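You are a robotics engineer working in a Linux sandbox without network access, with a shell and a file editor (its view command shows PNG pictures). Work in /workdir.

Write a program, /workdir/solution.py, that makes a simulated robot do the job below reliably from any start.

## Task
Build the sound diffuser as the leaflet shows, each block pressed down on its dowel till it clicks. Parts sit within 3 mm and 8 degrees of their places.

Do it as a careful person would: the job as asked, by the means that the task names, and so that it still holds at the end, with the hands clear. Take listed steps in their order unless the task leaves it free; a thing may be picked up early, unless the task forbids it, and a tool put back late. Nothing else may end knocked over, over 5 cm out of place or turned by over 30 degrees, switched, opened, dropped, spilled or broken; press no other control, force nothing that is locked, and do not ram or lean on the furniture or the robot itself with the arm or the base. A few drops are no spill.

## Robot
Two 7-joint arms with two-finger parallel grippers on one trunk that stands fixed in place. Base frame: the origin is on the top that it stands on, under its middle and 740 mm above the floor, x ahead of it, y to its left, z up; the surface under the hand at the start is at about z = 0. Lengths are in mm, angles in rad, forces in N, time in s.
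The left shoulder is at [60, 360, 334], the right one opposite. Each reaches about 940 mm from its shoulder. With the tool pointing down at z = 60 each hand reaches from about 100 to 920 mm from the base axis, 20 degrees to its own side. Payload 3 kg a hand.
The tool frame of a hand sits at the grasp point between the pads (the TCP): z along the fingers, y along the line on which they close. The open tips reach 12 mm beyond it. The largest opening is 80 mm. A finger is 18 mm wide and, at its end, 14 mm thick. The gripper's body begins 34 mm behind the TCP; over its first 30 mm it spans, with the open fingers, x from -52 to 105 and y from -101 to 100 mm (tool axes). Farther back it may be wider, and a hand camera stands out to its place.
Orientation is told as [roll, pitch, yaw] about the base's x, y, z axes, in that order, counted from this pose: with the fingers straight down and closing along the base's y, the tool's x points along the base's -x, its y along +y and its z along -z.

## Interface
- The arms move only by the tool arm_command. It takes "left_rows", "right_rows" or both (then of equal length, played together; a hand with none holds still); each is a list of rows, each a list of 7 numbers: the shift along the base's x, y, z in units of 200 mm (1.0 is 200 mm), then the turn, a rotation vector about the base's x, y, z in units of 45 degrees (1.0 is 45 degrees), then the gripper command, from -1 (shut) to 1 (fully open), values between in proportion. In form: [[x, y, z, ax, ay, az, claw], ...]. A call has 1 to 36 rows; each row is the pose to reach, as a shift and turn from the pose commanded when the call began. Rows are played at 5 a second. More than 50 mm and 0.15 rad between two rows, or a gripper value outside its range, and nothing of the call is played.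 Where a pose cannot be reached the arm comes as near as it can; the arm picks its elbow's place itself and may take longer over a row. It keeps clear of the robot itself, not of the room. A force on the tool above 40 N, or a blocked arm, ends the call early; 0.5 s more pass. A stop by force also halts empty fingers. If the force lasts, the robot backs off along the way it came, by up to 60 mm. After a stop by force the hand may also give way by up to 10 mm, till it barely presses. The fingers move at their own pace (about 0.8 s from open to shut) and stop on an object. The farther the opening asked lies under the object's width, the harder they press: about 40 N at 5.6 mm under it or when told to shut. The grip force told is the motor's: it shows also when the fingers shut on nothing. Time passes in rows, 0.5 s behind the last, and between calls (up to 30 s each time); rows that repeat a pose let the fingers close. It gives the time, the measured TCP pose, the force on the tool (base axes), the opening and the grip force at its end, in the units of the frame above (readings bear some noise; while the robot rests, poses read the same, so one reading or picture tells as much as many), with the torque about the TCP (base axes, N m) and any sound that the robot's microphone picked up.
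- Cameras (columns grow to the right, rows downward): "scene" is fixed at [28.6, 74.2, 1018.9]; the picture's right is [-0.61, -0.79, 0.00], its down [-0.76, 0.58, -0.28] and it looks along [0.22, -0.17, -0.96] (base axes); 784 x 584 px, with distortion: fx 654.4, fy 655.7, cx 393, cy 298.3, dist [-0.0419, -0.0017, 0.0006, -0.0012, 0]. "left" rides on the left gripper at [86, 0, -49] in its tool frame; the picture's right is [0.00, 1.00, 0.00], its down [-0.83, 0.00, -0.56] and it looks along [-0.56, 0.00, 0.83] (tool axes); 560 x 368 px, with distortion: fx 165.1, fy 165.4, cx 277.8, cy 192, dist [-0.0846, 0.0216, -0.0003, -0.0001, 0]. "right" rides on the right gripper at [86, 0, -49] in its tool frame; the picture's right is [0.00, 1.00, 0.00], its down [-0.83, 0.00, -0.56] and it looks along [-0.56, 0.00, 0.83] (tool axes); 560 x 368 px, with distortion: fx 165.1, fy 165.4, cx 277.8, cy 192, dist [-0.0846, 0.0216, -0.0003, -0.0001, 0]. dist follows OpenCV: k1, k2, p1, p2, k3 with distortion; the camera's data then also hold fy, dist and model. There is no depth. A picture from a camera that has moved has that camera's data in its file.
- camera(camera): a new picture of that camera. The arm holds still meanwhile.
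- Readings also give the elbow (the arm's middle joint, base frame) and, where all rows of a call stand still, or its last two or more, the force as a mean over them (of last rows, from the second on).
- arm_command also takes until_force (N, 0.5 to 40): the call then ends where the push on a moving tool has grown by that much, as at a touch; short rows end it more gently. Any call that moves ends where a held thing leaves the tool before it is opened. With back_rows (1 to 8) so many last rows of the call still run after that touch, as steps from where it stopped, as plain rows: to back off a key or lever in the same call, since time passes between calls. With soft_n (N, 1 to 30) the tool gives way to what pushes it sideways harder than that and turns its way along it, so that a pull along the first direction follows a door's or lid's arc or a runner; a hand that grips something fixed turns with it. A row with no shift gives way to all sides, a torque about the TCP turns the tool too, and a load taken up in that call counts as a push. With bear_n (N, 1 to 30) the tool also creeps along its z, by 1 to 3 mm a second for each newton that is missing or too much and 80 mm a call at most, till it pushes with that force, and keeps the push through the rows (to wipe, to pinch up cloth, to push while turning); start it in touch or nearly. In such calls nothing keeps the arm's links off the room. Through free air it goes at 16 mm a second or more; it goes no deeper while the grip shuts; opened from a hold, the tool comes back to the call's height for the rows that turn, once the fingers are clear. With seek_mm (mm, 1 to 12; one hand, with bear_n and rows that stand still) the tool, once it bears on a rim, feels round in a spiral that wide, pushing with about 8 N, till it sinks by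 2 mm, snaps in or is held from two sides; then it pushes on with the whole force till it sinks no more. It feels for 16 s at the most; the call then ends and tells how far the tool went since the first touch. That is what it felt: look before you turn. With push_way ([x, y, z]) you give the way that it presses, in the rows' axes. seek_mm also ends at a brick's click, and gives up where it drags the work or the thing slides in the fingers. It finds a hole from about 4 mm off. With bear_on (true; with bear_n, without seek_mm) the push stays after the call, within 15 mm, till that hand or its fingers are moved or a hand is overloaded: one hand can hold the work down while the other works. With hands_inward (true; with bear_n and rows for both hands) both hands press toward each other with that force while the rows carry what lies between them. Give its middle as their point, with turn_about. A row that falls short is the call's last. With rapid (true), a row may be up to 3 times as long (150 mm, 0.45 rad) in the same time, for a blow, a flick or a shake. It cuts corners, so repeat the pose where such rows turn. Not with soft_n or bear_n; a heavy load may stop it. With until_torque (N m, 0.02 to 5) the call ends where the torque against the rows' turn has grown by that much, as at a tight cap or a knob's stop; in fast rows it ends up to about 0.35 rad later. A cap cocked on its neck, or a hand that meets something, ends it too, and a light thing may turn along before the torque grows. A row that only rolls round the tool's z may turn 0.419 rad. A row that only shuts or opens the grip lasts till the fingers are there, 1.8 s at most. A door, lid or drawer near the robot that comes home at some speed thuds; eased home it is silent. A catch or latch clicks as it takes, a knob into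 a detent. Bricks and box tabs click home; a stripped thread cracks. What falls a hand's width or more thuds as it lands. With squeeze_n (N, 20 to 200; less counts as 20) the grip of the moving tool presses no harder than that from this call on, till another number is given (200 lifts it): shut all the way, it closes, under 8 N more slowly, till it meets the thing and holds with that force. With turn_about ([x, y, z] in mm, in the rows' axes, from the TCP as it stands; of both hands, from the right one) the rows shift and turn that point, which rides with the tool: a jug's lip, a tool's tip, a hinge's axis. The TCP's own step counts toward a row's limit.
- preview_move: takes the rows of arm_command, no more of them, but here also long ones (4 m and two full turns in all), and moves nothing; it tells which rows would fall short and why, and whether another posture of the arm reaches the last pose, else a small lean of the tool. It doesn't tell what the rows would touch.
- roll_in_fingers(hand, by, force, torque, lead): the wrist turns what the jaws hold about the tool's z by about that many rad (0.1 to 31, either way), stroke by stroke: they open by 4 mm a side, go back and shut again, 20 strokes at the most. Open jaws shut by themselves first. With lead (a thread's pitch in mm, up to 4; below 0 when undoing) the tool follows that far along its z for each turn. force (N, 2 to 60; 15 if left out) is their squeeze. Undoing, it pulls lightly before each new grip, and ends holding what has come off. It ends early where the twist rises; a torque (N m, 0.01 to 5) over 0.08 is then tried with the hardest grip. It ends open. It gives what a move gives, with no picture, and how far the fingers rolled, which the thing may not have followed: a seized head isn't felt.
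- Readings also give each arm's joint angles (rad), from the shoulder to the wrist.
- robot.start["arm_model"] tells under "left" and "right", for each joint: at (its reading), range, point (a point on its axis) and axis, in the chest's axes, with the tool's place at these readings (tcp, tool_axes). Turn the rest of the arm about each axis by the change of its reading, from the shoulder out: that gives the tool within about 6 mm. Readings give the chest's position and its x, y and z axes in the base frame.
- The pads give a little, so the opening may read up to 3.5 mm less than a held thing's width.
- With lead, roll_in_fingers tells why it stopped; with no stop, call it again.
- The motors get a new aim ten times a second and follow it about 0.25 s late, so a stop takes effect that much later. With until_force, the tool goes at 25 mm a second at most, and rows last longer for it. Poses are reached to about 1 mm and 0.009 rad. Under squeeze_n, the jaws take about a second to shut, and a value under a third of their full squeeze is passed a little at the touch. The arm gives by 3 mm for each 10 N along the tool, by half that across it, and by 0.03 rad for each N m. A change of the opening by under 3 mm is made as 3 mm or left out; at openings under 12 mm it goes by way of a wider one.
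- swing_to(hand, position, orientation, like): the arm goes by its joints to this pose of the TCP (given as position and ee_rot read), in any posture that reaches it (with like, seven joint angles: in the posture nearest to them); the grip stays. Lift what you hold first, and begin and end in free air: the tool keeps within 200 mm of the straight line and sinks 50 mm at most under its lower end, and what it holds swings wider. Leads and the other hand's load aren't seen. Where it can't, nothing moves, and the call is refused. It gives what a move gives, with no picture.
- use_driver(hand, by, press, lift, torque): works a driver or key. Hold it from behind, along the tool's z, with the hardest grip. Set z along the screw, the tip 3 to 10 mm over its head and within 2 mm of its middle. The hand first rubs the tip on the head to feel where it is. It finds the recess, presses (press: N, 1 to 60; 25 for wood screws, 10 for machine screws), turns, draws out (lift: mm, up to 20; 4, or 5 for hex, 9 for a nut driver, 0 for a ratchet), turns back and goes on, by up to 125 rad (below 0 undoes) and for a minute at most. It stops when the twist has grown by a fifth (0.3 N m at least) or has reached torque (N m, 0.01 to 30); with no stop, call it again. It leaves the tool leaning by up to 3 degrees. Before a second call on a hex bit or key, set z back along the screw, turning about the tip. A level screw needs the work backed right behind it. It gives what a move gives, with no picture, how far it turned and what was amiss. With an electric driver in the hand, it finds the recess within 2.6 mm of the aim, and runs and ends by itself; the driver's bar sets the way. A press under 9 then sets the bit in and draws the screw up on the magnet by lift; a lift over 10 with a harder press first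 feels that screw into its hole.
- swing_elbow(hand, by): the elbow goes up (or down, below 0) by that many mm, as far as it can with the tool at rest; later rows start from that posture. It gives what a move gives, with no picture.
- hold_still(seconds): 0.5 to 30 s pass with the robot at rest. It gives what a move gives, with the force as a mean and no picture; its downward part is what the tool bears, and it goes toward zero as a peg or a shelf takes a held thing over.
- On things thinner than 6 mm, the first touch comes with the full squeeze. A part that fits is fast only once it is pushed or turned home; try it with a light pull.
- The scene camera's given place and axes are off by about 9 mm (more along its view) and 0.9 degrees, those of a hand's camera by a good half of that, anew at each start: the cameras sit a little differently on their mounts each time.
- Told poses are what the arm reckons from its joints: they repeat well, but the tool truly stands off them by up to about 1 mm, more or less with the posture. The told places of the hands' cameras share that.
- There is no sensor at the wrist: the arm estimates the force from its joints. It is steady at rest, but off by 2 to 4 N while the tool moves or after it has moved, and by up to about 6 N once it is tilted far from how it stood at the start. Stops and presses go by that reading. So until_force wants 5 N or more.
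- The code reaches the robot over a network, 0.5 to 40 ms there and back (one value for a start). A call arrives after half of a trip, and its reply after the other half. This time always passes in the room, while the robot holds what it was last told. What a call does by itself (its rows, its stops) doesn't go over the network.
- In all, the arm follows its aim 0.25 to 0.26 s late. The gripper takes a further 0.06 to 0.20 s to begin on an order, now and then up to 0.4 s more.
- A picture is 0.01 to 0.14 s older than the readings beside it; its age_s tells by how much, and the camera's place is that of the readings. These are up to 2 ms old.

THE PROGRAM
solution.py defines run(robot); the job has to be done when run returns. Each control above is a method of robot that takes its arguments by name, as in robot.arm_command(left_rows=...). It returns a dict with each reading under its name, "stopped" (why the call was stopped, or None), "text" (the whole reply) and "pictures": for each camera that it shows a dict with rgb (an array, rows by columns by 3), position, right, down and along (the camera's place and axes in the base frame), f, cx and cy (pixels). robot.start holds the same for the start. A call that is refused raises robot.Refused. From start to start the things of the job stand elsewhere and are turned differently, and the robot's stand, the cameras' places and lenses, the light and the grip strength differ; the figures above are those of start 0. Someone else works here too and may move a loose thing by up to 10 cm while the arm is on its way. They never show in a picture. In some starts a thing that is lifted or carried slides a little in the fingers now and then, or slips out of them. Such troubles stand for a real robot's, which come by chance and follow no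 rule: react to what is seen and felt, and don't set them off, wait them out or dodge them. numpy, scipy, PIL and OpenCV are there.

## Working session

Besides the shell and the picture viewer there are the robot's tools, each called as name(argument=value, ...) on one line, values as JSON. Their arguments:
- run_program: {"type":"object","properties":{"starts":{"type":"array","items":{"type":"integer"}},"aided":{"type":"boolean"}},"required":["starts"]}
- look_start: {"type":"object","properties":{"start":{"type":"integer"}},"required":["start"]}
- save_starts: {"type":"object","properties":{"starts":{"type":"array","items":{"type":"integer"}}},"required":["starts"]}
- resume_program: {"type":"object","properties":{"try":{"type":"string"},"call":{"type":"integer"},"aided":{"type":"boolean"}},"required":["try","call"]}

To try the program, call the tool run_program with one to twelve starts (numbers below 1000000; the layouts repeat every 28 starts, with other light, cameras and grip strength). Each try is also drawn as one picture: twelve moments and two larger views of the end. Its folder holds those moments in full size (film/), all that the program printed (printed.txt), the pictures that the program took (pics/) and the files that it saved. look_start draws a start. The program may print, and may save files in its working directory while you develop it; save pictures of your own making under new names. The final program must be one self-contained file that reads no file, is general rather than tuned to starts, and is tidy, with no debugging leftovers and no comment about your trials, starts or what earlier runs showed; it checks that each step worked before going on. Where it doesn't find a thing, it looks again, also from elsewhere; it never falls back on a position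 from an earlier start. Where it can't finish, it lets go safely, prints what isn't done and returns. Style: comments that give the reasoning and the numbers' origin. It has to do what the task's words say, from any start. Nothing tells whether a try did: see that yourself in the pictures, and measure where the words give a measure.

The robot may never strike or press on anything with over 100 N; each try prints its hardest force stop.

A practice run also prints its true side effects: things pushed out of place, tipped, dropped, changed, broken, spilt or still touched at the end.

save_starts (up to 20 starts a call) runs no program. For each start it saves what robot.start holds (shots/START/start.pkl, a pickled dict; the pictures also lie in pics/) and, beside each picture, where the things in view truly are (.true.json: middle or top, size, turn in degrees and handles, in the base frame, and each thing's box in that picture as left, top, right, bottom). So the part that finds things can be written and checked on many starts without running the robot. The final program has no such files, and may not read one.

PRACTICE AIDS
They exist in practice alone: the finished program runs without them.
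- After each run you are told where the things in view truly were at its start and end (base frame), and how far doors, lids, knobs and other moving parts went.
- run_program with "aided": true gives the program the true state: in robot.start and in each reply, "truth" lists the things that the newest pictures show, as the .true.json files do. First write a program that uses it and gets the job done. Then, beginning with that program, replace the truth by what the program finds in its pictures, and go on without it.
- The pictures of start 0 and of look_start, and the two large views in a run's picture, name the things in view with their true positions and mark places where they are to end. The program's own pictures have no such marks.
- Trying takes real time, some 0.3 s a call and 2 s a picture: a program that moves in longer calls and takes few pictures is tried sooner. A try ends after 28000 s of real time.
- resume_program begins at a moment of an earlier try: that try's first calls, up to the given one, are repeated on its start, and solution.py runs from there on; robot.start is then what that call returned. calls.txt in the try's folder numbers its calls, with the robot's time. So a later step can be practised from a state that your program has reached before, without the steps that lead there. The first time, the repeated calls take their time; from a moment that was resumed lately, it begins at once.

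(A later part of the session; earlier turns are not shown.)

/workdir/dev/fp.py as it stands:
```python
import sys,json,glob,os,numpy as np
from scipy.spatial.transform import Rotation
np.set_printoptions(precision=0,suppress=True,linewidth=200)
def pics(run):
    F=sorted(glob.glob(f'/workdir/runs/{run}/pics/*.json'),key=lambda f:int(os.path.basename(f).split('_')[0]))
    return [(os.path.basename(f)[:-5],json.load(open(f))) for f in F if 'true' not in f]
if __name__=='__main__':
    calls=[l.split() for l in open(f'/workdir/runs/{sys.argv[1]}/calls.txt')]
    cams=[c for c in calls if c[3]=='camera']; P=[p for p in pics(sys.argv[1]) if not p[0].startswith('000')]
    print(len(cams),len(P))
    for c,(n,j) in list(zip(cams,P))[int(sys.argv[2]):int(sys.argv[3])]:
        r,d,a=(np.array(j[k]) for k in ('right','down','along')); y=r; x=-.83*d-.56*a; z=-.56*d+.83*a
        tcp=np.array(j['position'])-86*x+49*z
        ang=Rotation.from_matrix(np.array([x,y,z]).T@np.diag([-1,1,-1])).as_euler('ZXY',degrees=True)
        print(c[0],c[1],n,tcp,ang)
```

```bash
cd /workdir; python dev/fp.py 027_start69 75 135
```

```text
184 184
305 562.2 342_right [224. 219. 147.] [ 60.  -0. -15.]
310 566.4 348_right [223. 218. 146.] [61. -0. -0.]
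313 571.8 351_right [224. 219.  50.] [60.  0. -0.]
316 574.1 354_right [224. 220.  28.] [60. -0.  0.]
319 578.5 357_right [205.  27. 159.] [90. -0.  0.]
322 583.7 360_right [206.  28.  65.] [91.  0. -0.]
330 607.1 369_right [205.  28. 143.] [91. -0. -0.]
337 616.8 376_right [221. 261. 154.] [-30.   0.  25.]
346 634.3 386_left [222. 262. 227.] [-30.  -0.  25.]
357 681.4 398_left [ 49. 184. 149.] [-32.   0.  50.]
360 686.4 401_left [ 50. 185.  62.] [-31.   0.  50.]
363 689.1 404_left [ 50. 184.  30.] [-31.   0.  50.]
367 700.7 408_left [  94. -164.   61.] [-0.  0. 50.]
373 709.0 415_left [  94. -164.  150.] [ 0. -0. 49.]
382 727.8 424_left [398. 331. 310.] [ 0.  0. 25.]
385 730.5 427_left [347.  -0. 339.] [-0.  0. 25.]
388 734.1 430_left [ 323. -184.  305.] [-60.   0.  20.]
391 736.9 433_left [ 170. -136.  276.] [-90.   0.  10.]
399 767.8 442_right [  90. -149.  148.] [-90.   0. -30.]
402 772.8 445_right [  90. -148.   61.] [-89.  -0. -30.]
405 775.1 448_right [  91. -147.   38.] [-89.  -0. -30.]
410 792.7 454_right [ 108. -154.   70.] [30. -0. 60.]
416 800.7 460_right [ 108. -156.  156.] [30.  0. 59.]
421 810.6 465_right [284. 371. 146.] [88.  0.  0.]
424 814.9 468_right [284. 373.  75.] [89. -0. -0.]
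427 817.4 471_right [284. 373.  46.] [89. -0. -0.]
430 821.6 474_right [322. 106. 177.] [90.  0. -0.]
433 826.9 477_right [323. 107.  85.] [91. -0. -0.]
442 858.0 487_right [323. 108. 143.] [91. -0. -1.]
446 879.3 491_right [ 295. -150.  144.] [ 4.  0. -0.]
449 883.7 494_right [ 295. -149.   73.] [ 4. -0. -0.]
452 886.3 497_right [ 295. -149.   47.] [ 4.  0. -0.]
455 890.1 501_right [333. -49. 178.] [ 1.  0. -0.]
458 895.0 504_right [335. -49.  95.] [ 1. -0. -0.]
466 907.0 512_right [335. -49. 144.] [ 1. -0.  0.]
473 927.4 519_left [  91. -163.  147.] [-150.    0.    0.]
476 931.9 522_left [  90. -165.   71.] [-150.   -0.   -0.]
479 934.4 525_left [  89. -166.   44.] [-150.   -0.    0.]
482 939.6 529_left [207. -12. 179.] [-89.   0.  -0.]
485 944.5 532_left [208. -14.  97.] [-89.   0.  -0.]
493 956.5 540_left [207. -13. 145.] [-89.   0.  -0.]
498 966.5 545_left [ 220. -300.  144.] [-179.   -0.   -0.]
501 970.8 548_left [ 219. -299.   74.] [-179.   -0.   -0.]
504 973.3 551_left [ 216. -299.   47.] [-179.   -0.   -0.]
507 977.8 554_left [293.  28. 179.] [-180.   -0.   -0.]
510 982.8 557_left [291.  28.  95.] [-180.    0.   -1.]
518 995.4 566_left [291.  27. 144.] [-179.   -0.   -1.]
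525 1019.3 573_right [283. 295. 148.] [ -2.  -0. -15.]
528 1023.7 576_right [284. 296.  77.] [ -1.  -0. -15.]
531 1026.2 579_right [284. 296.  47.] [ -1.  -0. -15.]
534 1032.0 582_right [206.  66. 177.] [ 91.  -0. -15.]
537 1037.0 585_right [206.  66.  96.] [ 91.   0. -15.]
545 1049.2 594_right [206.  66. 146.] [ 91.   0. -15.]
549 1056.3 598_right [ 360. -150.  144.] [93.  0.  0.]
552 1059.7 601_right [ 359. -147.   98.] [93. -0. -0.]
555 1062.2 604_right [ 359. -147.   70.] [93. -0. -0.]
558 1066.5 607_right [323. -10. 202.] [91.  0. -0.]
561 1070.5 610_right [324.  -9. 144.] [91. -0. -0.]
569 1085.4 618_right [324.  -9. 144.] [91.  0. -0.]
573 1091.1 622_right [ 491. -224.  144.] [31.  0.  0.]
```

```bash
cd /workdir; grep -H -E "robot's body|was blocked" runs/0[12]*/trace.txt | grep -v PREVIEW | cut -c1-290 | tail -20; sed -n 370,384p runs/027_start69/calls.txt; grep -H "limit" runs/026*/trace.txt | cut -c1-260 | sed 's/push_way.*\]}/}/'
```

```text
runs/019_start25/trace.txt:    444.2 l 4 [524.51 232.   176.34   0.     0.     1.05]  err [ -5.11 -11.2    7.76  -9.92] F [-1.2  0.6 -2.7] w 37.4 row 4 (left): the arm was blocked (hand on something outside); the command 
runs/019_start25/trace.txt:TROUBLE the left hand stopped on its way (stopped in row 4 (left hand): the arm was blocked (hand on something outside); the commanded pose is now the measured one)
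runs/019_start25/trace.txt:    447.3 l 4 [524.51 232.   176.34   0.     0.     1.05]  err [ -5.91 -13.1    8.66  -9.4 ] F [-0.9  0.7 -2.4] w 37.4 row 4 (left): the arm was blocked (hand on something outside); the command 
runs/019_start25/trace.txt:TROUBLE the left hand stopped on its way (stopped in row 4 (left hand): the arm was blocked (hand on something outside); the commanded pose is now the measured one)
runs/019_start25/trace.txt:    450.6 l 4 [524.51 232.   176.34   0.     0.     1.05]  err [ -6.71 -14.3    9.86  -9.07] F [-1.5  1.  -3. ] w 37.4 row 4 (left): the arm was blocked (hand on something outside); the command 
runs/019_start25/trace.txt:TROUBLE the left hand stopped on its way (stopped in row 4 (left hand): the arm was blocked (hand on something outside); the commanded pose is now the measured one)
runs/019_start25/trace.txt:    453.7 l 4 [524.51 232.   176.34   0.     0.     1.05]  err [ -7.51 -15.3   11.06  -8.78] F [-0.6 -0.3 -3.4] w 37.4 row 4 (left): the arm was blocked (hand on something outside); the command 
runs/019_start25/trace.txt:TROUBLE the left hand stopped on its way (stopped in row 4 (left hand): the arm was blocked (hand on something outside); the commanded pose is now the measured one)
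runs/019_start25/trace.txt:    456.8 l 4 [524.51 232.   176.34   0.     0.     1.05]  err [ -7.91 -16.8   11.16  -8.38] F [-1.3 -0.1 -3.8] w 37.4 row 4 (left): the arm was blocked (hand on something outside); the command 
runs/019_start25/trace.txt:TROUBLE the left hand stopped on its way (stopped in row 4 (left hand): the arm was blocked (hand on something outside); the commanded pose is now the measured one)
runs/019_start25/trace.txt:    459.7 l 4 [524.51 232.   176.34   0.     0.     1.05]  err [ -8.51 -16.8   11.86  -8.29] F [-2.1  0.4 -3.5] w 37.4 row 4 (left): the arm was blocked (hand on something outside); the command 
runs/019_start25/trace.txt:TROUBLE the left hand stopped on its way (stopped in row 4 (left hand): the arm was blocked (hand on something outside); the commanded pose is now the measured one)
runs/019_start25/trace.txt:    463.7 l 36 [516.   215.2   81.82  -0.14   0.01   0.98] {'until_force': 10} err [ 0.2  -0.4  85.38  0.  ] F [-1.4  0.3 -0.2] w 37.4 row 9 (left): the arm was blocked; the commanded pose is now the measured  
runs/019_start3/trace.txt:    885.6 l 14 [  44.37 -128.95  147.     -4.72    0.      0.  ]  err [ 7.13  0.85 -0.7   0.34] F [-0.8  0.4  0.3] w 53.6  ["left hand out of reach, approached as far as the arm can: row 14 (row 14: the arm would meet the robot's body; short by 8.0 mm and 0.0 rad)
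runs/020_start25/trace.txt:    292.8 r 20 [114.54  97.22  48.     3.84   0.     0.  ] {'until_force': 10} err [-0.14  0.68 78.6   0.23] F [-0.5 -1.7  1.4] w 54.0  ["right hand out of reach, approached as far as the arm can: row 5 (row 5: the arm would meet the robot's body; short by 4.0 mm
runs/020_start8/trace.txt:    699.3 r 31 [ 420.  -560.   400.    -0.5    0.     0. ]  err [-441.7   638.5     0.5   160.52] F [ 0.8 -0.2  0.9] w 80.1  ["right hand out of reach, approached as far as the arm can: row 9 (row 9: the arm would meet the robot's body; short by 16.0 mm and 0.052 
runs/022_start36/trace.txt:    879.3 r 21 [121.98 156.53  79.05   0.52   0.     0.79] {'until_force': 10} err [ 0.82 -0.23 16.55  0.06] F [ 2.2 -0.5 -2.8] w 37.7  ["right hand out of reach, approached as far as the arm can: row 19 (row 19: the arm would meet the robot's body; short by 6.0 
runs/023_start57/trace.txt:    693.6 r 16 [122.17 156.96  41.04   0.52   0.     0.78] {'until_force': 10} err [-0.17 -0.36 21.86  0.37] F [1.7 1.5 1.8] w 37.6  ["right hand out of reach, approached as far as the arm can: row 9 (row 9: the arm would meet the robot's body; short by 5.0 mm an
runs/026_start38/trace.txt:    483.9 l 7 [  88.75 -148.74   32.64   -2.09    0.     -0.52] {'until_force': 10} err [ 2.75 -0.66 26.86  0.28] F [ 0.8 -3.4  1. ] w 53.6 row 3 (left): the arm was blocked (forearm on the robot's body); the comma 
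runs/026_start47/trace.txt:    406.5 r 19 [193.27 317.62  54.41   3.15  -0.    -0.26] {'until_force': 10} err [ 0.13  0.38 42.59 -0.01] F [ 0.1 -0.9  0.2] w 54.4  ["right hand out of reach, approached as far as the arm can: row 11 (row 11: the arm would meet the robot's body; short by 3.0 
370 706.1 s arm_command
371 707.9 s arm_command
372 709.0 s arm_command
373 709.0 s camera
374 713.9 s preview_move
375 713.9 s preview_move
376 720.2 s arm_command
377 721.3 s arm_command
378 721.5 s preview_move
379 722.9 s arm_command
380 723.0 s preview_move
381 727.7 s arm_command
382 727.8 s camera
383 727.8 s preview_move
384 730.5 s arm_command
runs/026_start30/trace.txt:    717.7 l 4 [272.4  120.23  88.69  -1.56   0.    -0.01] {'bear_n': 5, '} err [-0.3   0.07 -1.29  0.25] F [2.8 0.6 1.2] w 37.6 row 3 (left): the force on the tool passed its limit at 40 N (the readings 
runs/026_start33/trace.txt:    297.7 r 4 [211.48 -63.57  45.39   3.15  -0.    -0.01] {'bear_n': 5, '} err [-0.08 -0.33 -0.09  0.16] F [ 0.1  0.7 -6.5] w 37.5 row 2 (right): the force on the tool passed its limit at 40 N (the reading 
runs/026_start42/trace.txt:   1265.5 r 4 [ 314.9  -103.51   89.99    1.53    0.     -0.01] {'bear_n': 21, '} err [ 0.8   0.31 -1.59 -0.21] F [ 0.4  0.5 -5.4] w 37.7 row 3 (right): the force on the tool passed its limit at 40 N (the reading
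runs/026_start42/trace.txt:   1485.4 l 4 [202.14  14.52 115.61  -1.61  -0.    -0.  ] {'bear_n': 21, '} err [ 0.36 -1.12 -1.31  0.18] F [-5.4  6.2  6.5] w 37.7 row 3 (left): the force on the tool passed its limit at 40 N (the readings ['hea
runs/026_start42/trace.txt:   1486.3 l 4 [202.5   13.4  114.3   -1.6   -0.01   0.  ] {'bear_n': 5, '} err [-0.1  0.1 -0.5  0. ] F [-2.5  1.4 -2.1] w 37.7 row 2 (left): the force on the tool passed its limit at 40 N (the readings 
runs/026_start56/trace.txt:    477.2 l 10 [203.81 -67.11  40.64  -3.18  -0.    -0.01] {'until_force': 12} err [ 0.29  0.11 15.36 -0.1 ] F [-1.9  1.1  0.2] w 37.4 row 5 (left): the force on the tool passed its limit at 40 N (the readings 
runs/026_start56/trace.txt:   1269.1 l 4 [206.82   7.49 115.2   -1.61   0.    -0.01] {'bear_n': 21, '} err [-0.62 -0.99 -2.8   0.01] F [-1.4  0.  -8.5] w 37.7 row 3 (left): the force on the tool passed its limit at 48 N (the readings ['hea
runs/026_start56/trace.txt:   1270.0 l 4 [206.2    6.5  112.4   -1.61  -0.    -0.01] {'bear_n': 5, '} err [ 0.9  -0.7  -0.3   0.17] F [-2.7  3.9  6.9] w 37.7 row 2 (left): the force on the tool passed its limit at 40 N (the readings ['hear
```

```bash
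cd /workdir; python dev/fp.py 027_start64 0 400 | awk '$2>700 && $2<1750' | awk '{printf "%s | ", $0; if (NR%2==0) print ""}' | sed 's/  */ /g; s/_left/L/g; s/_right/R/g' | cut -c1-150
```

```text
376 717.1 416L [ 355. -357. 212.] [-150. 0. -0.] | 380 719.4 420L [ 248. -248. 213.] [-120. 0. -0.] | 
384 723.2 424L [ 255. -388. 213.] [-60. -0. -0.] | 388 729.1 428L [ 271. -400. 212.] [150. -0. -0.] | 
392 743.6 432L [ 286. -313. 148.] [-177. 1. 1.] | 395 747.0 435L [ 285. -313. 101.] [-177. -0. 1.] | 
400 754.7 441L [398. 331. 310.] [ 0. -0. 25.] | 403 757.8 444L [348. -1. 339.] [-0. 0. 25.] | 
406 760.6 447L [ 323. -185. 304.] [-60. -0. 20.] | 409 762.6 450L [ 171. -136. 277.] [-90. 0. 10.] | 
413 780.1 454L [ 328. -368. 209.] [-150. -0. -0.] | 417 782.3 458L [ 220. -259. 208.] [-120. 0. -0.] | 
421 787.7 462L [ 269. -325. 209.] [ 0. 0. -0.] | 425 790.2 466L [ 283. -411. 210.] [30. -0. -0.] | 
429 810.9 471L [ 260. -324. 147.] [-178. -0. -0.] | 432 814.3 474L [ 257. -324. 101.] [-177. -0. -0.] | 
435 816.6 477L [ 256. -324. 79.] [-177. -0. -0.] | 439 828.7 481L [465. 172. 105.] [-30. 0. -0.] | 
445 837.1 487L [463. 172. 147.] [-30. 0. -0.] | 449 844.3 491L [ 216. -324. 148.] [-178. -0. -15.] | 
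452 849.7 495L [ 211. -324. 51.] [-177. -0. -15.] | 455 852.0 498L [ 210. -325. 29.] [-177. 0. -15.] | 
462 862.6 505L [398. 331. 309.] [ 0. -0. 25.] | 465 866.2 508L [349. 0. 338.] [-0. -0. 25.] | 
468 869.8 511L [ 323. -186. 305.] [-60. 0. 20.] | 471 871.8 514L [ 169. -137. 277.] [-90. 0. 10.] | 
475 886.1 518L [ 318. -396. 186.] [-120. 0. 0.] | 480 890.5 523L [ 265. -255. 184.] [-60. 0. -0.] | 
484 895.0 528L [ 272. -432. 153.] [30. 0. 25.] | 524 951.9 569R [ 364. -321. 147.] [94. 0. 15.] | 
527 954.2 572R [ 359. -321. 126.] [93. -0. 15.] | 530 957.0 575R [ 358. -321. 96.] [93. -0. 15.] | 
534 968.1 579R [535. 246. 122.] [120. 0. 15.] | 540 976.6 585R [535. 246. 147.] [120. 0. 15.] | 
547 998.6 593L [ 228. -319. 147.] [-177. -0. -0.] | 550 1003.9 596L [ 229. -320. 51.] [-173. -0. -0.] | 
553 1006.3 599L [ 225. -320. 30.] [-173. -0. -0.] | 556 1011.2 602L [320. -49. 160.] [-179. -0. 0.] | 
559 1016.6 605L [321. -50. 67.] [-179. 0. -0.] | 568 1030.7 614L [319. -49. 144.] [-179. 0. -0.] | 
572 1037.2 618L [115. 95. 161.] [-30. 0. 25.] | 579 1063.7 626R [199. 184. 147.] [-155. 0. 50.] | 
582 1068.4 629R [200. 183. 66.] [-155. -0. 50.] | 585 1071.2 632R [199. 183. 33.] [-156. -0. 50.] | 
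589 1081.2 636R [ 90. 142. 71.] [-150. 0. -40.] | 595 1089.3 642R [ 89. 142. 163.] [-150. 0. -40.] | 
600 1098.9 647R [ 80. 137. 145.] [119. -0. -0.] | 603 1103.5 650R [ 78. 137. 70.] [120. 0. -0.] | 
606 1106.1 653R [ 78. 137. 42.] [120. 0. -0.] | 609 1110.1 657R [193. -13. 177.] [92. 0. -0.] | 
612 1115.1 660R [193. -11. 95.] [91. -0. -0.] | 621 1129.3 669R [193. -10. 144.] [91. 0. -1.] | 
628 1152.2 676L [ 289. -249. 147.] [-176. -0. 0.] | 631 1156.5 679L [ 285. -250. 75.] [-176. -0. -0.] | 
634 1159.1 682L [ 284. -249. 48.] [-175. -0. -0.] | 637 1163.0 685L [ 310. -129. 178.] [-179. 0. -0.] | 
640 1168.0 689L [ 313. -126. 96.] [-178. 0. -0.] | 648 1180.4 697L [ 310. -126. 145.] [-179. 0. -1.] | 
655 1205.1 704R [276. 272. 146.] [-2. 0. -0.] | 658 1210.2 707R [275. 271. 76.] [-2. 0. -0.] | 
661 1212.6 710R [276. 272. 53.] [-2. 0. -0.] | 664 1217.2 713R [298. 30. 183.] [ 1. 0. -0.] | 
667 1222.6 716R [300. 28. 91.] [ 0. -0. -1.] | 676 1234.5 726R [301. 28. 144.] [ 0. 0. -1.] | 
680 1242.0 730R [360. 198. 144.] [89. -0. -0.] | 683 1244.2 733R [359. 196. 125.] [90. -0. -0.] | 
686 1246.7 736R [359. 197. 97.] [91. -0. -0.] | 690 1257.9 740R [ 453. -402. 123.] [30. -0. -0.] | 
696 1265.6 746R [ 453. -404. 146.] [30. -0. -1.] | 700 1272.5 750R [286. 197. 146.] [85. -0. -0.] | 
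703 1277.6 753R [285. 197. 75.] [87. -0. -0.] | 706 1280.2 756R [285. 196. 47.] [87. -0. -0.] | 
709 1284.4 759R [270. -49. 176.] [91. -0. -0.] | 712 1289.4 762R [271. -50. 95.] [90. -0. -0.] | 
720 1302.0 771R [272. -49. 143.] [90. -0. -1.] | 727 1324.9 778L [ 290. -398. 147.] [-179. 0. 0.] | 
730 1328.3 781L [ 289. -399. 101.] [-177. 0. 0.] | 733 1330.8 784L [ 285. -400. 73.] [-178. 0. -0.] | 
737 1343.3 788L [441. 280. 99.] [-30. 0. -0.] | 743 1351.5 794L [440. 280. 147.] [-30. -0. -0.] | 
753 1368.2 805R [ 208. -400. 149.] [ 1. -0. 45.] | 756 1372.6 808R [ 206. -399. 75.] [ 1. -0. 45.] | 
759 1375.2 811R [ 206. -399. 50.] [ 1. -0. 45.] | 763 1387.7 815R [123. 157. 77.] [30. -0. 45.] | 
773 1409.3 825R [218. 188. 77.] [-150. -0. 45.] | 781 1424.9 833R [ 431. -181. 77.] [120. -0. 45.] | 
789 1439.2 842R [423. -67. 77.] [180. -0. 45.] | 797 1453.2 850R [231. 124. 77.] [-180. -0. 45.] | 
803 1461.2 856R [232. 125. 148.] [-180. -0. 50.] | 806 1467.6 859R [ 398. -330. 308.] [-1. 0. 25.] | 
809 1471.2 862R [348. -0. 337.] [ 0. -0. 25.] | 812 1474.2 865R [322. 186. 302.] [60. -0. 20.] | 
815 1477.0 868R [170. 138. 275.] [90. 0. 10.] | 819 1495.1 872R [ 500. -341. 195.] [90. -0. 25.] | 
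823 1498.3 876R [ 360. -202. 265.] [90. 0. 25.] | 827 1501.3 880R [ 280. -317. 195.] [30. 0. 25.] | 
831 1503.8 884R [ 434. -498. 226.] [30. 0. -0.] | 835 1532.8 889R [529. 216. 205.] [150. 0. -0.] | 
839 1535.3 893R [415. 341. 244.] [150. -0. 25.] | 843 1538.4 897R [325. 230. 174.] [90. -0. 25.] | 
847 1540.7 901R [464. 119. 207.] [90. -0. -1.] | 851 1555.4 905R [231. 127. 147.] [178. -0. 15.] | 
854 1560.0 908R [225. 125. 69.] [-177. -0. 15.] | 857 1562.8 911R [224. 126. 38.] [180. 0. 15.] | 
862 1570.8 916R [ 398. -330. 307.] [-0. -0. 25.] | 865 1573.7 919R [348. 1. 338.] [ 0. -0. 25.] | 
868 1576.6 922R [322. 186. 302.] [60. 0. 20.] | 871 1578.7 925R [170. 137. 275.] [90. -0. 9.] | 
875 1593.0 929R [373. 184. 166.] [90. 0. 25.] | 879 1596.0 933R [283. 295. 235.] [30. -0. 25.] | 
883 1598.3 937R [169. 170. 198.] [30. 0. -0.] | 887 1602.0 941R [190. 61. 197.] [120. -0. -0.] | 
891 1616.2 946R [231. 126. 148.] [ -1. -0. -15.] | 894 1620.5 949R [229. 127. 76.] [ -1. -0. -15.] | 
897 1623.1 952R [230. 127. 46.] [ -0. -0. -15.] | 901 1634.1 956R [193. -89. 177.] [-90. 0. -15.] | 
904 1639.1 959R [193. -90. 95.] [-89. 0. -15.] | 912 1651.2 967R [194. -90. 147.] [-90. 0. -15.] | 
916 1661.9 971R [ 359. -249. 145.] [92. 0. -0.] | 919 1665.3 974R [ 359. -249. 99.] [93. -0. -0.] | 
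922 1667.9 977R [ 358. -248. 71.] [92. -0. -0.] | 925 1671.7 980R [311. -87. 202.] [90. -0. -0.] | 
928 1675.6 983R [311. -86. 144.] [90. -0. -0.] | 937 1696.7 993R [308. -85. 147.] [90. -2. 0.] | 
941 1703.2 997R [286. 121. 145.] [176. -0. -0.] | 944 1706.5 1000R [285. 120. 99.] [176. -0. -0.] | 
947 1709.1 1003R [284. 119. 71.] [176. -0. -0.] | 950 1712.8 1006R [268. 29. 202.] [180. -0. -0.] | 
953 1716.8 1009R [267. 29. 145.] [-180. 0. -0.] | 961 1731.4 1017R [266. 28. 143.] [-180. -0. -0.] | 
```

```bash
cd /workdir; n=$(grep -n "forearm on" runs/026_start38/trace.txt | cut -d: -f1); sed -n "$((n-42)),$((n+8))p" runs/026_start38/trace.txt | cut -c1-330 | grep -v -E "follow|search|  board"; grep -n "^MOVE" runs/026_start38/trace.txt | cut -c1-200 | head -16; ls runs/026_start38/film; python dev/fp.py 027_start66 0 400 | grep -B9 -A1 "left \[39[78]" | sed -n 1,40p
```

```text
  BIAS left pale tilt -0.01 kin [-1.14 -0.29  1.23] pic [-1.47 -0.27 -0.29] 0.57
    424.5 l 1 [263.    17.1   43.1   -1.59   0.    -0.01]  err [ 0.1   0.   -0.1  -0.11] F [-1.3  0.4  0.6] w 40.8  
    426.2 l 6 [263.    17.1   59.1   -1.59   0.    -0.01]  err [ 0.6   0.9  -1.7  -0.11] F [-1.  -2.1  1.7] w 40.8  
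    427.3 l 3 [263.    17.1  147.22  -1.59   0.    -0.01]  err [ 0.7   0.9  -1.42  0.  ] F [-1.5 -2.6 -0.4] w 40.8  
   pic 56 leave_seated
  seated 10 True 0.87
MOVE left honey [465.47 124.19  19.11] [465.47 124.19  32.01  -3.66  -0.     0.  ] 54.0 -> None [  80.   -164.     31.9    -2.09    0.      0.  ] cost 2.7 cpu 131
    444.2 l 18 [465.47 124.19 147.    -3.66  -0.     0.  ]  err [ 1.33  0.91 -1.8  -0.07] F [-0.3 -1.9 -0.3] w 53.8  
   pic 57 pick
    445.1 l 1 [464.72 124.86 146.1   -3.66  -0.    -0.  ]  err [ 0.08  0.24 -0.7   0.16] F [-0.1 -3.3  0.6] w 53.8  
    449.2 l 18 [464.72 124.86  59.56  -3.66  -0.    -0.  ] {'until_force': 10} err [-0.72 -0.16 -0.46  0.16] F [-0.7 -2.   0.4] w 53.8  
   pic 58 pick
    450.1 l 1 [463.91 125.26  59.56  -3.65  -0.     0.  ]  err [ 0.19 -0.66 -0.26 -0.18] F [-0.7 -2.2  0.1] w 53.8  
    451.8 l 6 [463.91 125.26  32.49  -3.65  -0.     0.  ] {'until_force': 10} err [ 0.19 -0.36 -0.09 -0.18] F [-0.2 -1.3  0.8] w 53.8  
   pic 59 pick
    453.1 l 1 [463.91 125.26  32.49  -3.65  -0.     0.  ]  err [-0.31  0.14  0.11 -0.18] F [-0.3 -2.5 -0.1] w 37.6  
    457.2 l 18 [  80.   -164.    166.9    -2.09    0.      0.  ]  err [-0.2  -0.6  -0.3  -0.09] F [-2.3 -2.8 -1.9] w 37.4  
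    461.9 l 21 [  80.   -164.     61.9    -2.09    0.      0.  ] {'until_force': 10} err [ 0.    0.1  -0.2  -0.21] F [-1.3 -2.5  0.4] w 37.4  
   pic 60 check_hold
  hold [-0.35 -0.29 12.67] pitch 0.29 score 0.84
    462.9 l 1 [  80.45 -163.79   61.9    -2.09   -0.     -0.01]  err [-0.35 -0.01  0.   -0.2 ] F [-1.2 -2.5  0.4] w 37.4  
    466.4 l 16 [  80.45 -163.79   23.67   -2.09   -0.     -0.01] {'until_force': 10} err [ 0.15 -0.31  9.13  0.32] F [ 1.  -2.9  1.8] w 37.4 row 15 (left): the force on the tool changed by as much as was asked; the  
    467.5 l 1 [  80.41 -163.79   32.83   -2.09   -0.     -0.  ]  err [ 0.39  0.59 -0.13  0.34] F [ 0.1 -2.6 -0.2] w 53.6  
    469.2 l 6 [  80.41 -163.79   48.83   -2.09   -0.     -0.  ]  err [ 0.19  0.89 -0.13  0.34] F [ 0.6 -2.7  0.3] w 53.6  
    470.4 l 3 [  80.41 -163.79  147.05   -2.09   -0.     -0.  ]  err [ 0.09  1.09 -0.65  0.34] F [-2.1 -1.9 -0.9] w 53.6  
   pic 61 put_down
MOVE left honey [  80.91 -162.76   19.2 ] [  89.02 -148.45   31.72   -2.09    0.     -0.52] 54.0 -> None [541.74 302.84  41.45   2.09   0.     1.05] cost 9.8 cpu 136
    477.1 l 6 [  89.02 -148.45  149.89   -2.09    0.     -0.52]  err [ 0.28  0.85 -0.09  0.23] F [-0.6 -1.6  1.1] w 53.6  
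   pic 62 pick
    477.9 l 1 [  89.74 -148.54  149.85   -2.09   -0.     -0.52]  err [ 0.56  0.24 -0.25  0.25] F [-1.3 -0.6  0.9] w 53.6  
    482.1 l 18 [  89.74 -148.54   63.04   -2.09   -0.     -0.52] {'until_force': 10} err [-0.54 -0.16 -0.74 -0.29] F [-1.4 -2.6  2.5] w 53.6  
   pic 63 pick
    482.9 l 1 [  88.75 -148.74   63.04   -2.09    0.     -0.52]  err [ 0.65 -0.46  0.06  0.17] F [ 0.8 -3.7  1. ] w 53.6  
    483.9 l 7 [  88.75 -148.74   32.64   -2.09    0.     -0.52] {'until_force': 10} err [ 2.75 -0.66 26.86  0.28] F [ 0.8 -3.4  1. ] w 53.6 row 3 (left): the arm was blocked (forearm on the robot's body); the comma 
TROUBLE the hand met something on its way down to a honey block
    485.5 l 4 [  91.5  -149.4   205.     -2.09    0.     -0.52]  err [ 0.1 -0.1 -0.7  0.2] F [-0.8 -2.6  1.3] w 53.6  
    490.6 l 20 [397.23 330.   309.25   0.     0.     0.44]  err [-0.33  0.6   0.15  0.07] F [-2.  -2.6  0.5] w 79.6  
   pic 64 look_from_any
    494.2 l 11 [347.23   0.   339.25   0.     0.     0.44]  err [ 0.27  0.7  -0.35 -0.11] F [-0.8 -0.7  2.5] w 79.6  
   pic 65 look_from_any
    497.8 l 11 [ 322.03 -185.47  304.54   -1.05    0.      0.35]  err [ 0.07 -0.73  0.86  0.2 ] F [-0.3 -0.2  0. ] w 79.6  
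   pic 66 look_from_any
37:MOVE left pale [ 210.48 -249.82   16.41] [ 210.48 -249.82   28.81   -3.08    0.      0.  ] 54.0 -> 9 [ 299.37 -136.86   44.9    -3.16    0.      0.  ] cost 4.1 cpu 60
78:MOVE right pale [125.06  95.14  13.11] [125.06  95.14  25.51   3.54  -0.    -0.  ] 54.0 -> 17 [222.53 -57.12  44.9    3.12   0.     0.  ] cost 4.9 cpu 64
119:MOVE right honey [195.33 191.54  22.91] [195.33 191.54  35.81   1.67   0.    -0.  ] 54.0 -> None [464.   124.    31.9    2.62   0.     0.  ] cost 2.1 cpu 70
143:MOVE right pale [126.57 229.01  13.47] [125.45 219.32  25.77   1.46   0.    -0.26] 54.0 -> 2 [340.17 -70.39  44.8    1.55   0.    -0.26] cost 8.5 cpu 72
187:MOVE left red [ 285.57 -324.89   41.19] [ 285.57 -324.89   78.59   -3.07    0.     -0.  ] 54.0 -> None [464.   232.    74.9   -0.52   0.    -0.  ] cost 4.4 cpu 112
211:MOVE left pale [ 210.63 -324.9    16.01] [ 211.38 -324.87   28.31   -3.1     0.     -0.26] 46.0 -> None [  92.65 -163.62   24.8    -2.62    0.     -0.26] cost 11.3 cpu 115
236:MOVE left pale [  92.77 -163.94   12.84] [  92.77 -163.94   25.24   -2.61    0.      0.  ] 54.0 -> 10 [263.26  19.22  44.9   -1.59   0.     0.  ] cost 4.8 cpu 117
276:MOVE left honey [465.47 124.19  19.11] [465.47 124.19  32.01  -3.66  -0.     0.  ] 54.0 -> None [  80.   -164.     31.9    -2.09    0.      0.  ] cost 2.7 cpu 131
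300:MOVE left honey [  80.91 -162.76   19.2 ] [  89.02 -148.45   31.72   -2.09    0.     -0.52] 54.0 -> None [541.74 302.84  41.45   2.09   0.     1.05] cost 9.8 cpu 136
353:MOVE right honey [  81.29 -162.07   19.47] [  89.65 -147.85   31.92    4.19   -0.01   -0.53] 54.0 -> None [114.84 130.26  41.45   0.52   0.     1.05] cost 10.1 cpu 165
379:MOVE right honey [103.55 123.4   23.78] [103.55 123.4   42.68   2.08  -0.    -0.  ] 54.0 -> 16 [223.52 -18.94  63.9    1.55   0.     0.  ] cost 1.7 cpu 169
420:MOVE left honey [ 285.62 -249.45   29.72] [ 285.62 -249.45   48.62   -3.07    0.      0.  ] 54.0 -> 4 [ 337.9  -138.16   63.9    -3.16    0.     -0.  ] cost 2.7 cpu 174
463:MOVE right honey [285.52 270.39  29.11] [276.52 270.59  54.01  -0.02   0.    -0.  ] 54.0 -> 0 [340.81   8.82  69.9    1.55   0.     0.  ] cost 6.8 cpu 198
501:MOVE right honey [285.37 195.17  28.92] [284.62 195.19  53.72   3.11  -0.     0.26] 46.0 -> 7 [300.   -59.71  69.8    3.12   0.     0.26] cost 10.5 cpu 201
545:MOVE right honey [308.36 259.07  28.97] [307.47 258.94  47.76   3.17  -0.01   0.27] 54.0 -> 7 [299.85 -59.65  63.8    3.12   0.     0.26] cost 5.0 cpu 224
586:MOVE left red [ 285.29 -400.13   40.86] [ 285.29 -400.13   72.26   -3.14    0.      0.  ] 54.0 -> None [548.   184.    68.9   -0.52   0.     0.  ] cost 3.2 cpu 228
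00_0s.png
01_42s.png
02_109s.png
03_160s.png
04_222s.png
05_342s.png
06_440s.png
07_613s.png
08_849s.png
09_1048s.png
10_1230s.png
11_1417s.png
167 167
6 13.0 007_right [ 397. -329.  307.] [ 0. -0. 25.]
9 15.9 011_right [348.  -1. 338.] [ 0. -0. 25.]
12 18.8 014_right [323. 185. 303.] [60. -0. 20.]
15 20.8 017_right [171. 136. 275.] [90.  0. 10.]
18 24.4 021_right [272. -32. 186.] [90.  0. 10.]
21 27.5 025_right [250. -22. 186.] [160.   0.  10.]
24 33.0 029_right [319. -49. 190.] [-0.  0. -0.]
31 53.2 039_left [397. 329. 309.] [-0.  0. 25.]
34 56.1 042_left [347.  -1. 339.] [-0.  0. 25.]
--
206 386.8 239_left [264.  18. 160.] [-92.   0.  -1.]
209 392.2 242_left [264.  17.  67.] [-92.  -0.  -0.]
217 403.1 250_left [263.  17. 145.] [-92.  -0.  -0.]
221 419.2 255_left [465. 124. 145.] [150.  -0.  -1.]
224 424.2 258_left [465. 125.  59.] [150.  -0.  -0.]
227 426.9 261_left [465. 123.  32.] [150.  -0.  -0.]
231 436.8 266_left [  80. -164.   62.] [-120.    0.   -0.]
237 445.1 272_left [  80. -165.  147.] [-120.    0.   -0.]
241 453.4 276_left [  89. -150.  150.] [-120.    0.  -30.]
248 464.9 284_left [397. 330. 309.] [-0.  0. 25.]
251 468.6 287_left [348.   0. 339.] [-0.  0. 25.]
```

```bash
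cd /workdir; python - <<'E'
import cv2,numpy as np,glob
def g(p,s=1): 
    im=cv2.imread(p); im=(255*(im/255.)**.6).astype(np.uint8); return cv2.resize(im,(640,440))
A=[g('runs/027_start69/film/07_631s.png'),g('runs/027_start69/pics/398_left.png'),g('runs/027_start69/pics/415_left.png'),g('runs/026_start38/pics/000_scene.png'),g('runs/027_start69/pics/000_scene.png'),g(glob.glob('shots/20/pics/*scene.png')[0])]
cv2.imwrite('tmp/mast.png',np.vstack([np.hstack(A[k:k+2]) for k in (0,2,4)]))
E
```

```text
(no output)
```

View /workdir/tmp/mast.png

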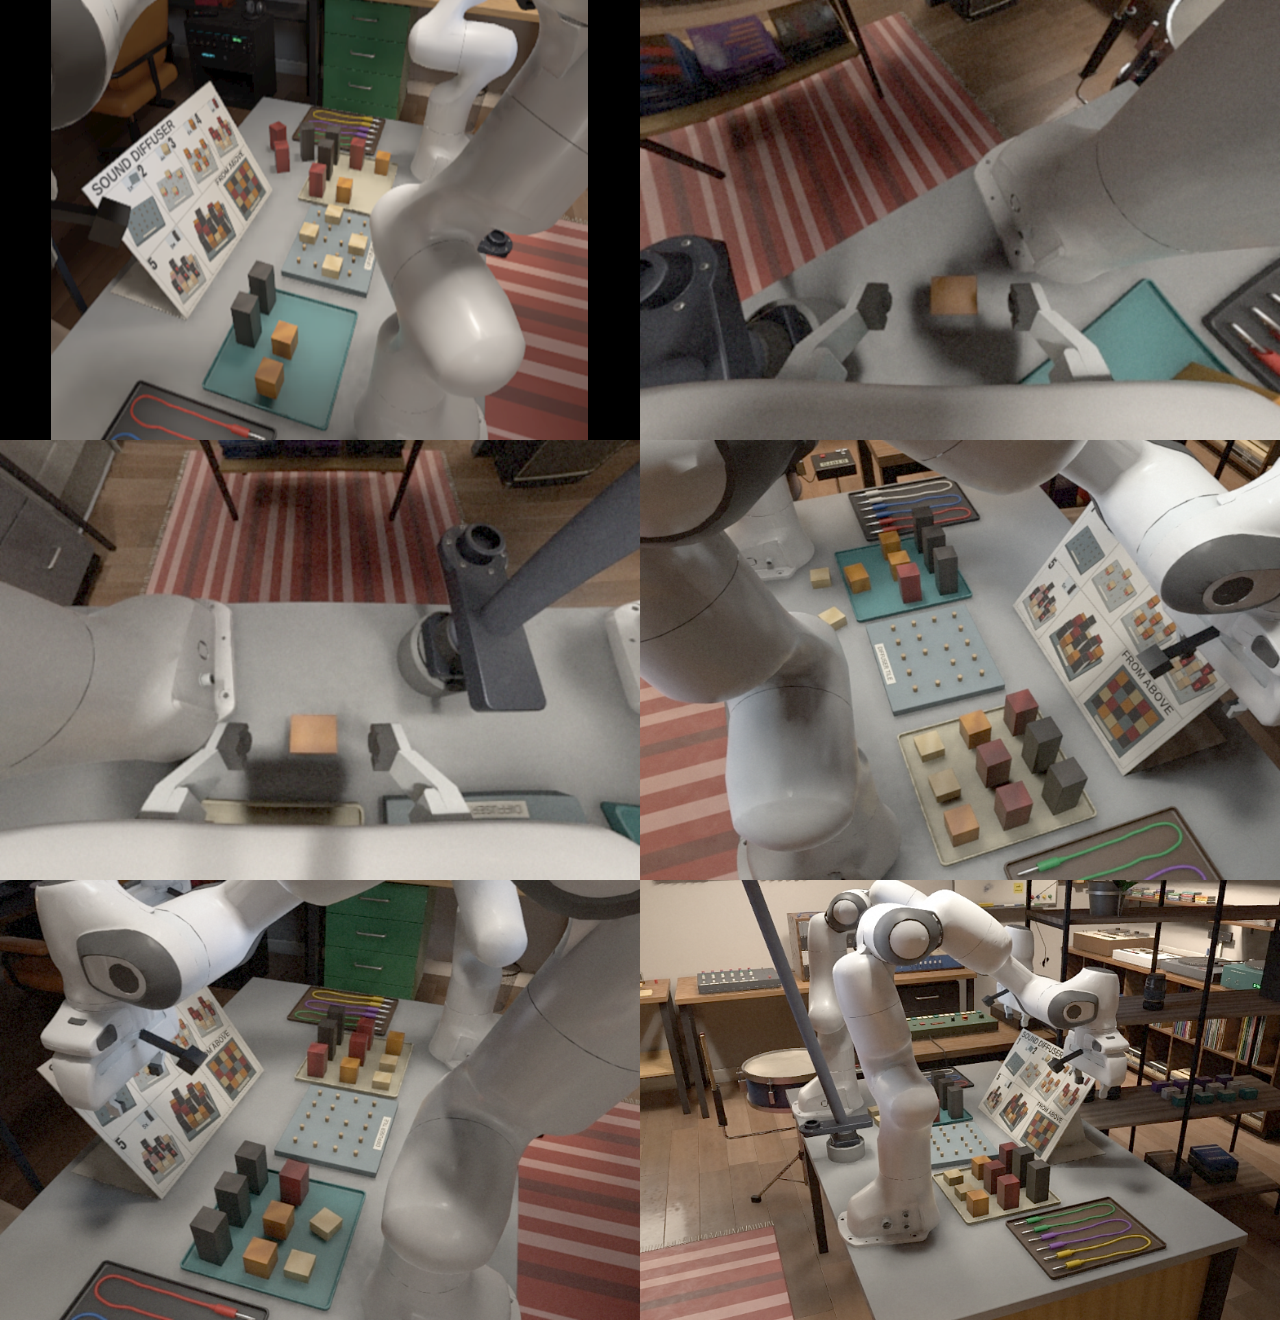

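```bash
cd /workdir; ls; ls runs | tail -20; diff <(cat solution.py) <(cat src_027/solution.py 2>/dev/null) | head -5; wc -l solution.py; ls runs/027_start64; ls src_027
```

```text
data
dev
pics
runs
shots
solution.py
src
src_019
src_020
src_022
src_026
src_027
start0
tmp
026_start42
026_start43
026_start47
026_start48
026_start51
026_start53
026_start56
026_start60
027_start61
027_start62
027_start63
027_start64
027_start65
027_start66
027_start67
027_start68
027_start69
027_start70
027_start71
027_start72
1,1832d0
< """Build the sound diffuser: press every block down on its dowel, as the leaflet shows.
< 
< The hand cameras survey the bench, calibrate themselves on the backboard, read the leaflet's plan and
< list the blocks. Then the blocks go on in the leaflet's steps, one move at a time. Each move is planned
1832 solution.py
calls.txt
film
film.png
pics
printed.txt
solution.py
a_geometry.py
b_vision.py
c_arm.py
d_plan.py
debug.py
e_job.py
mk.sh
sub.py
```

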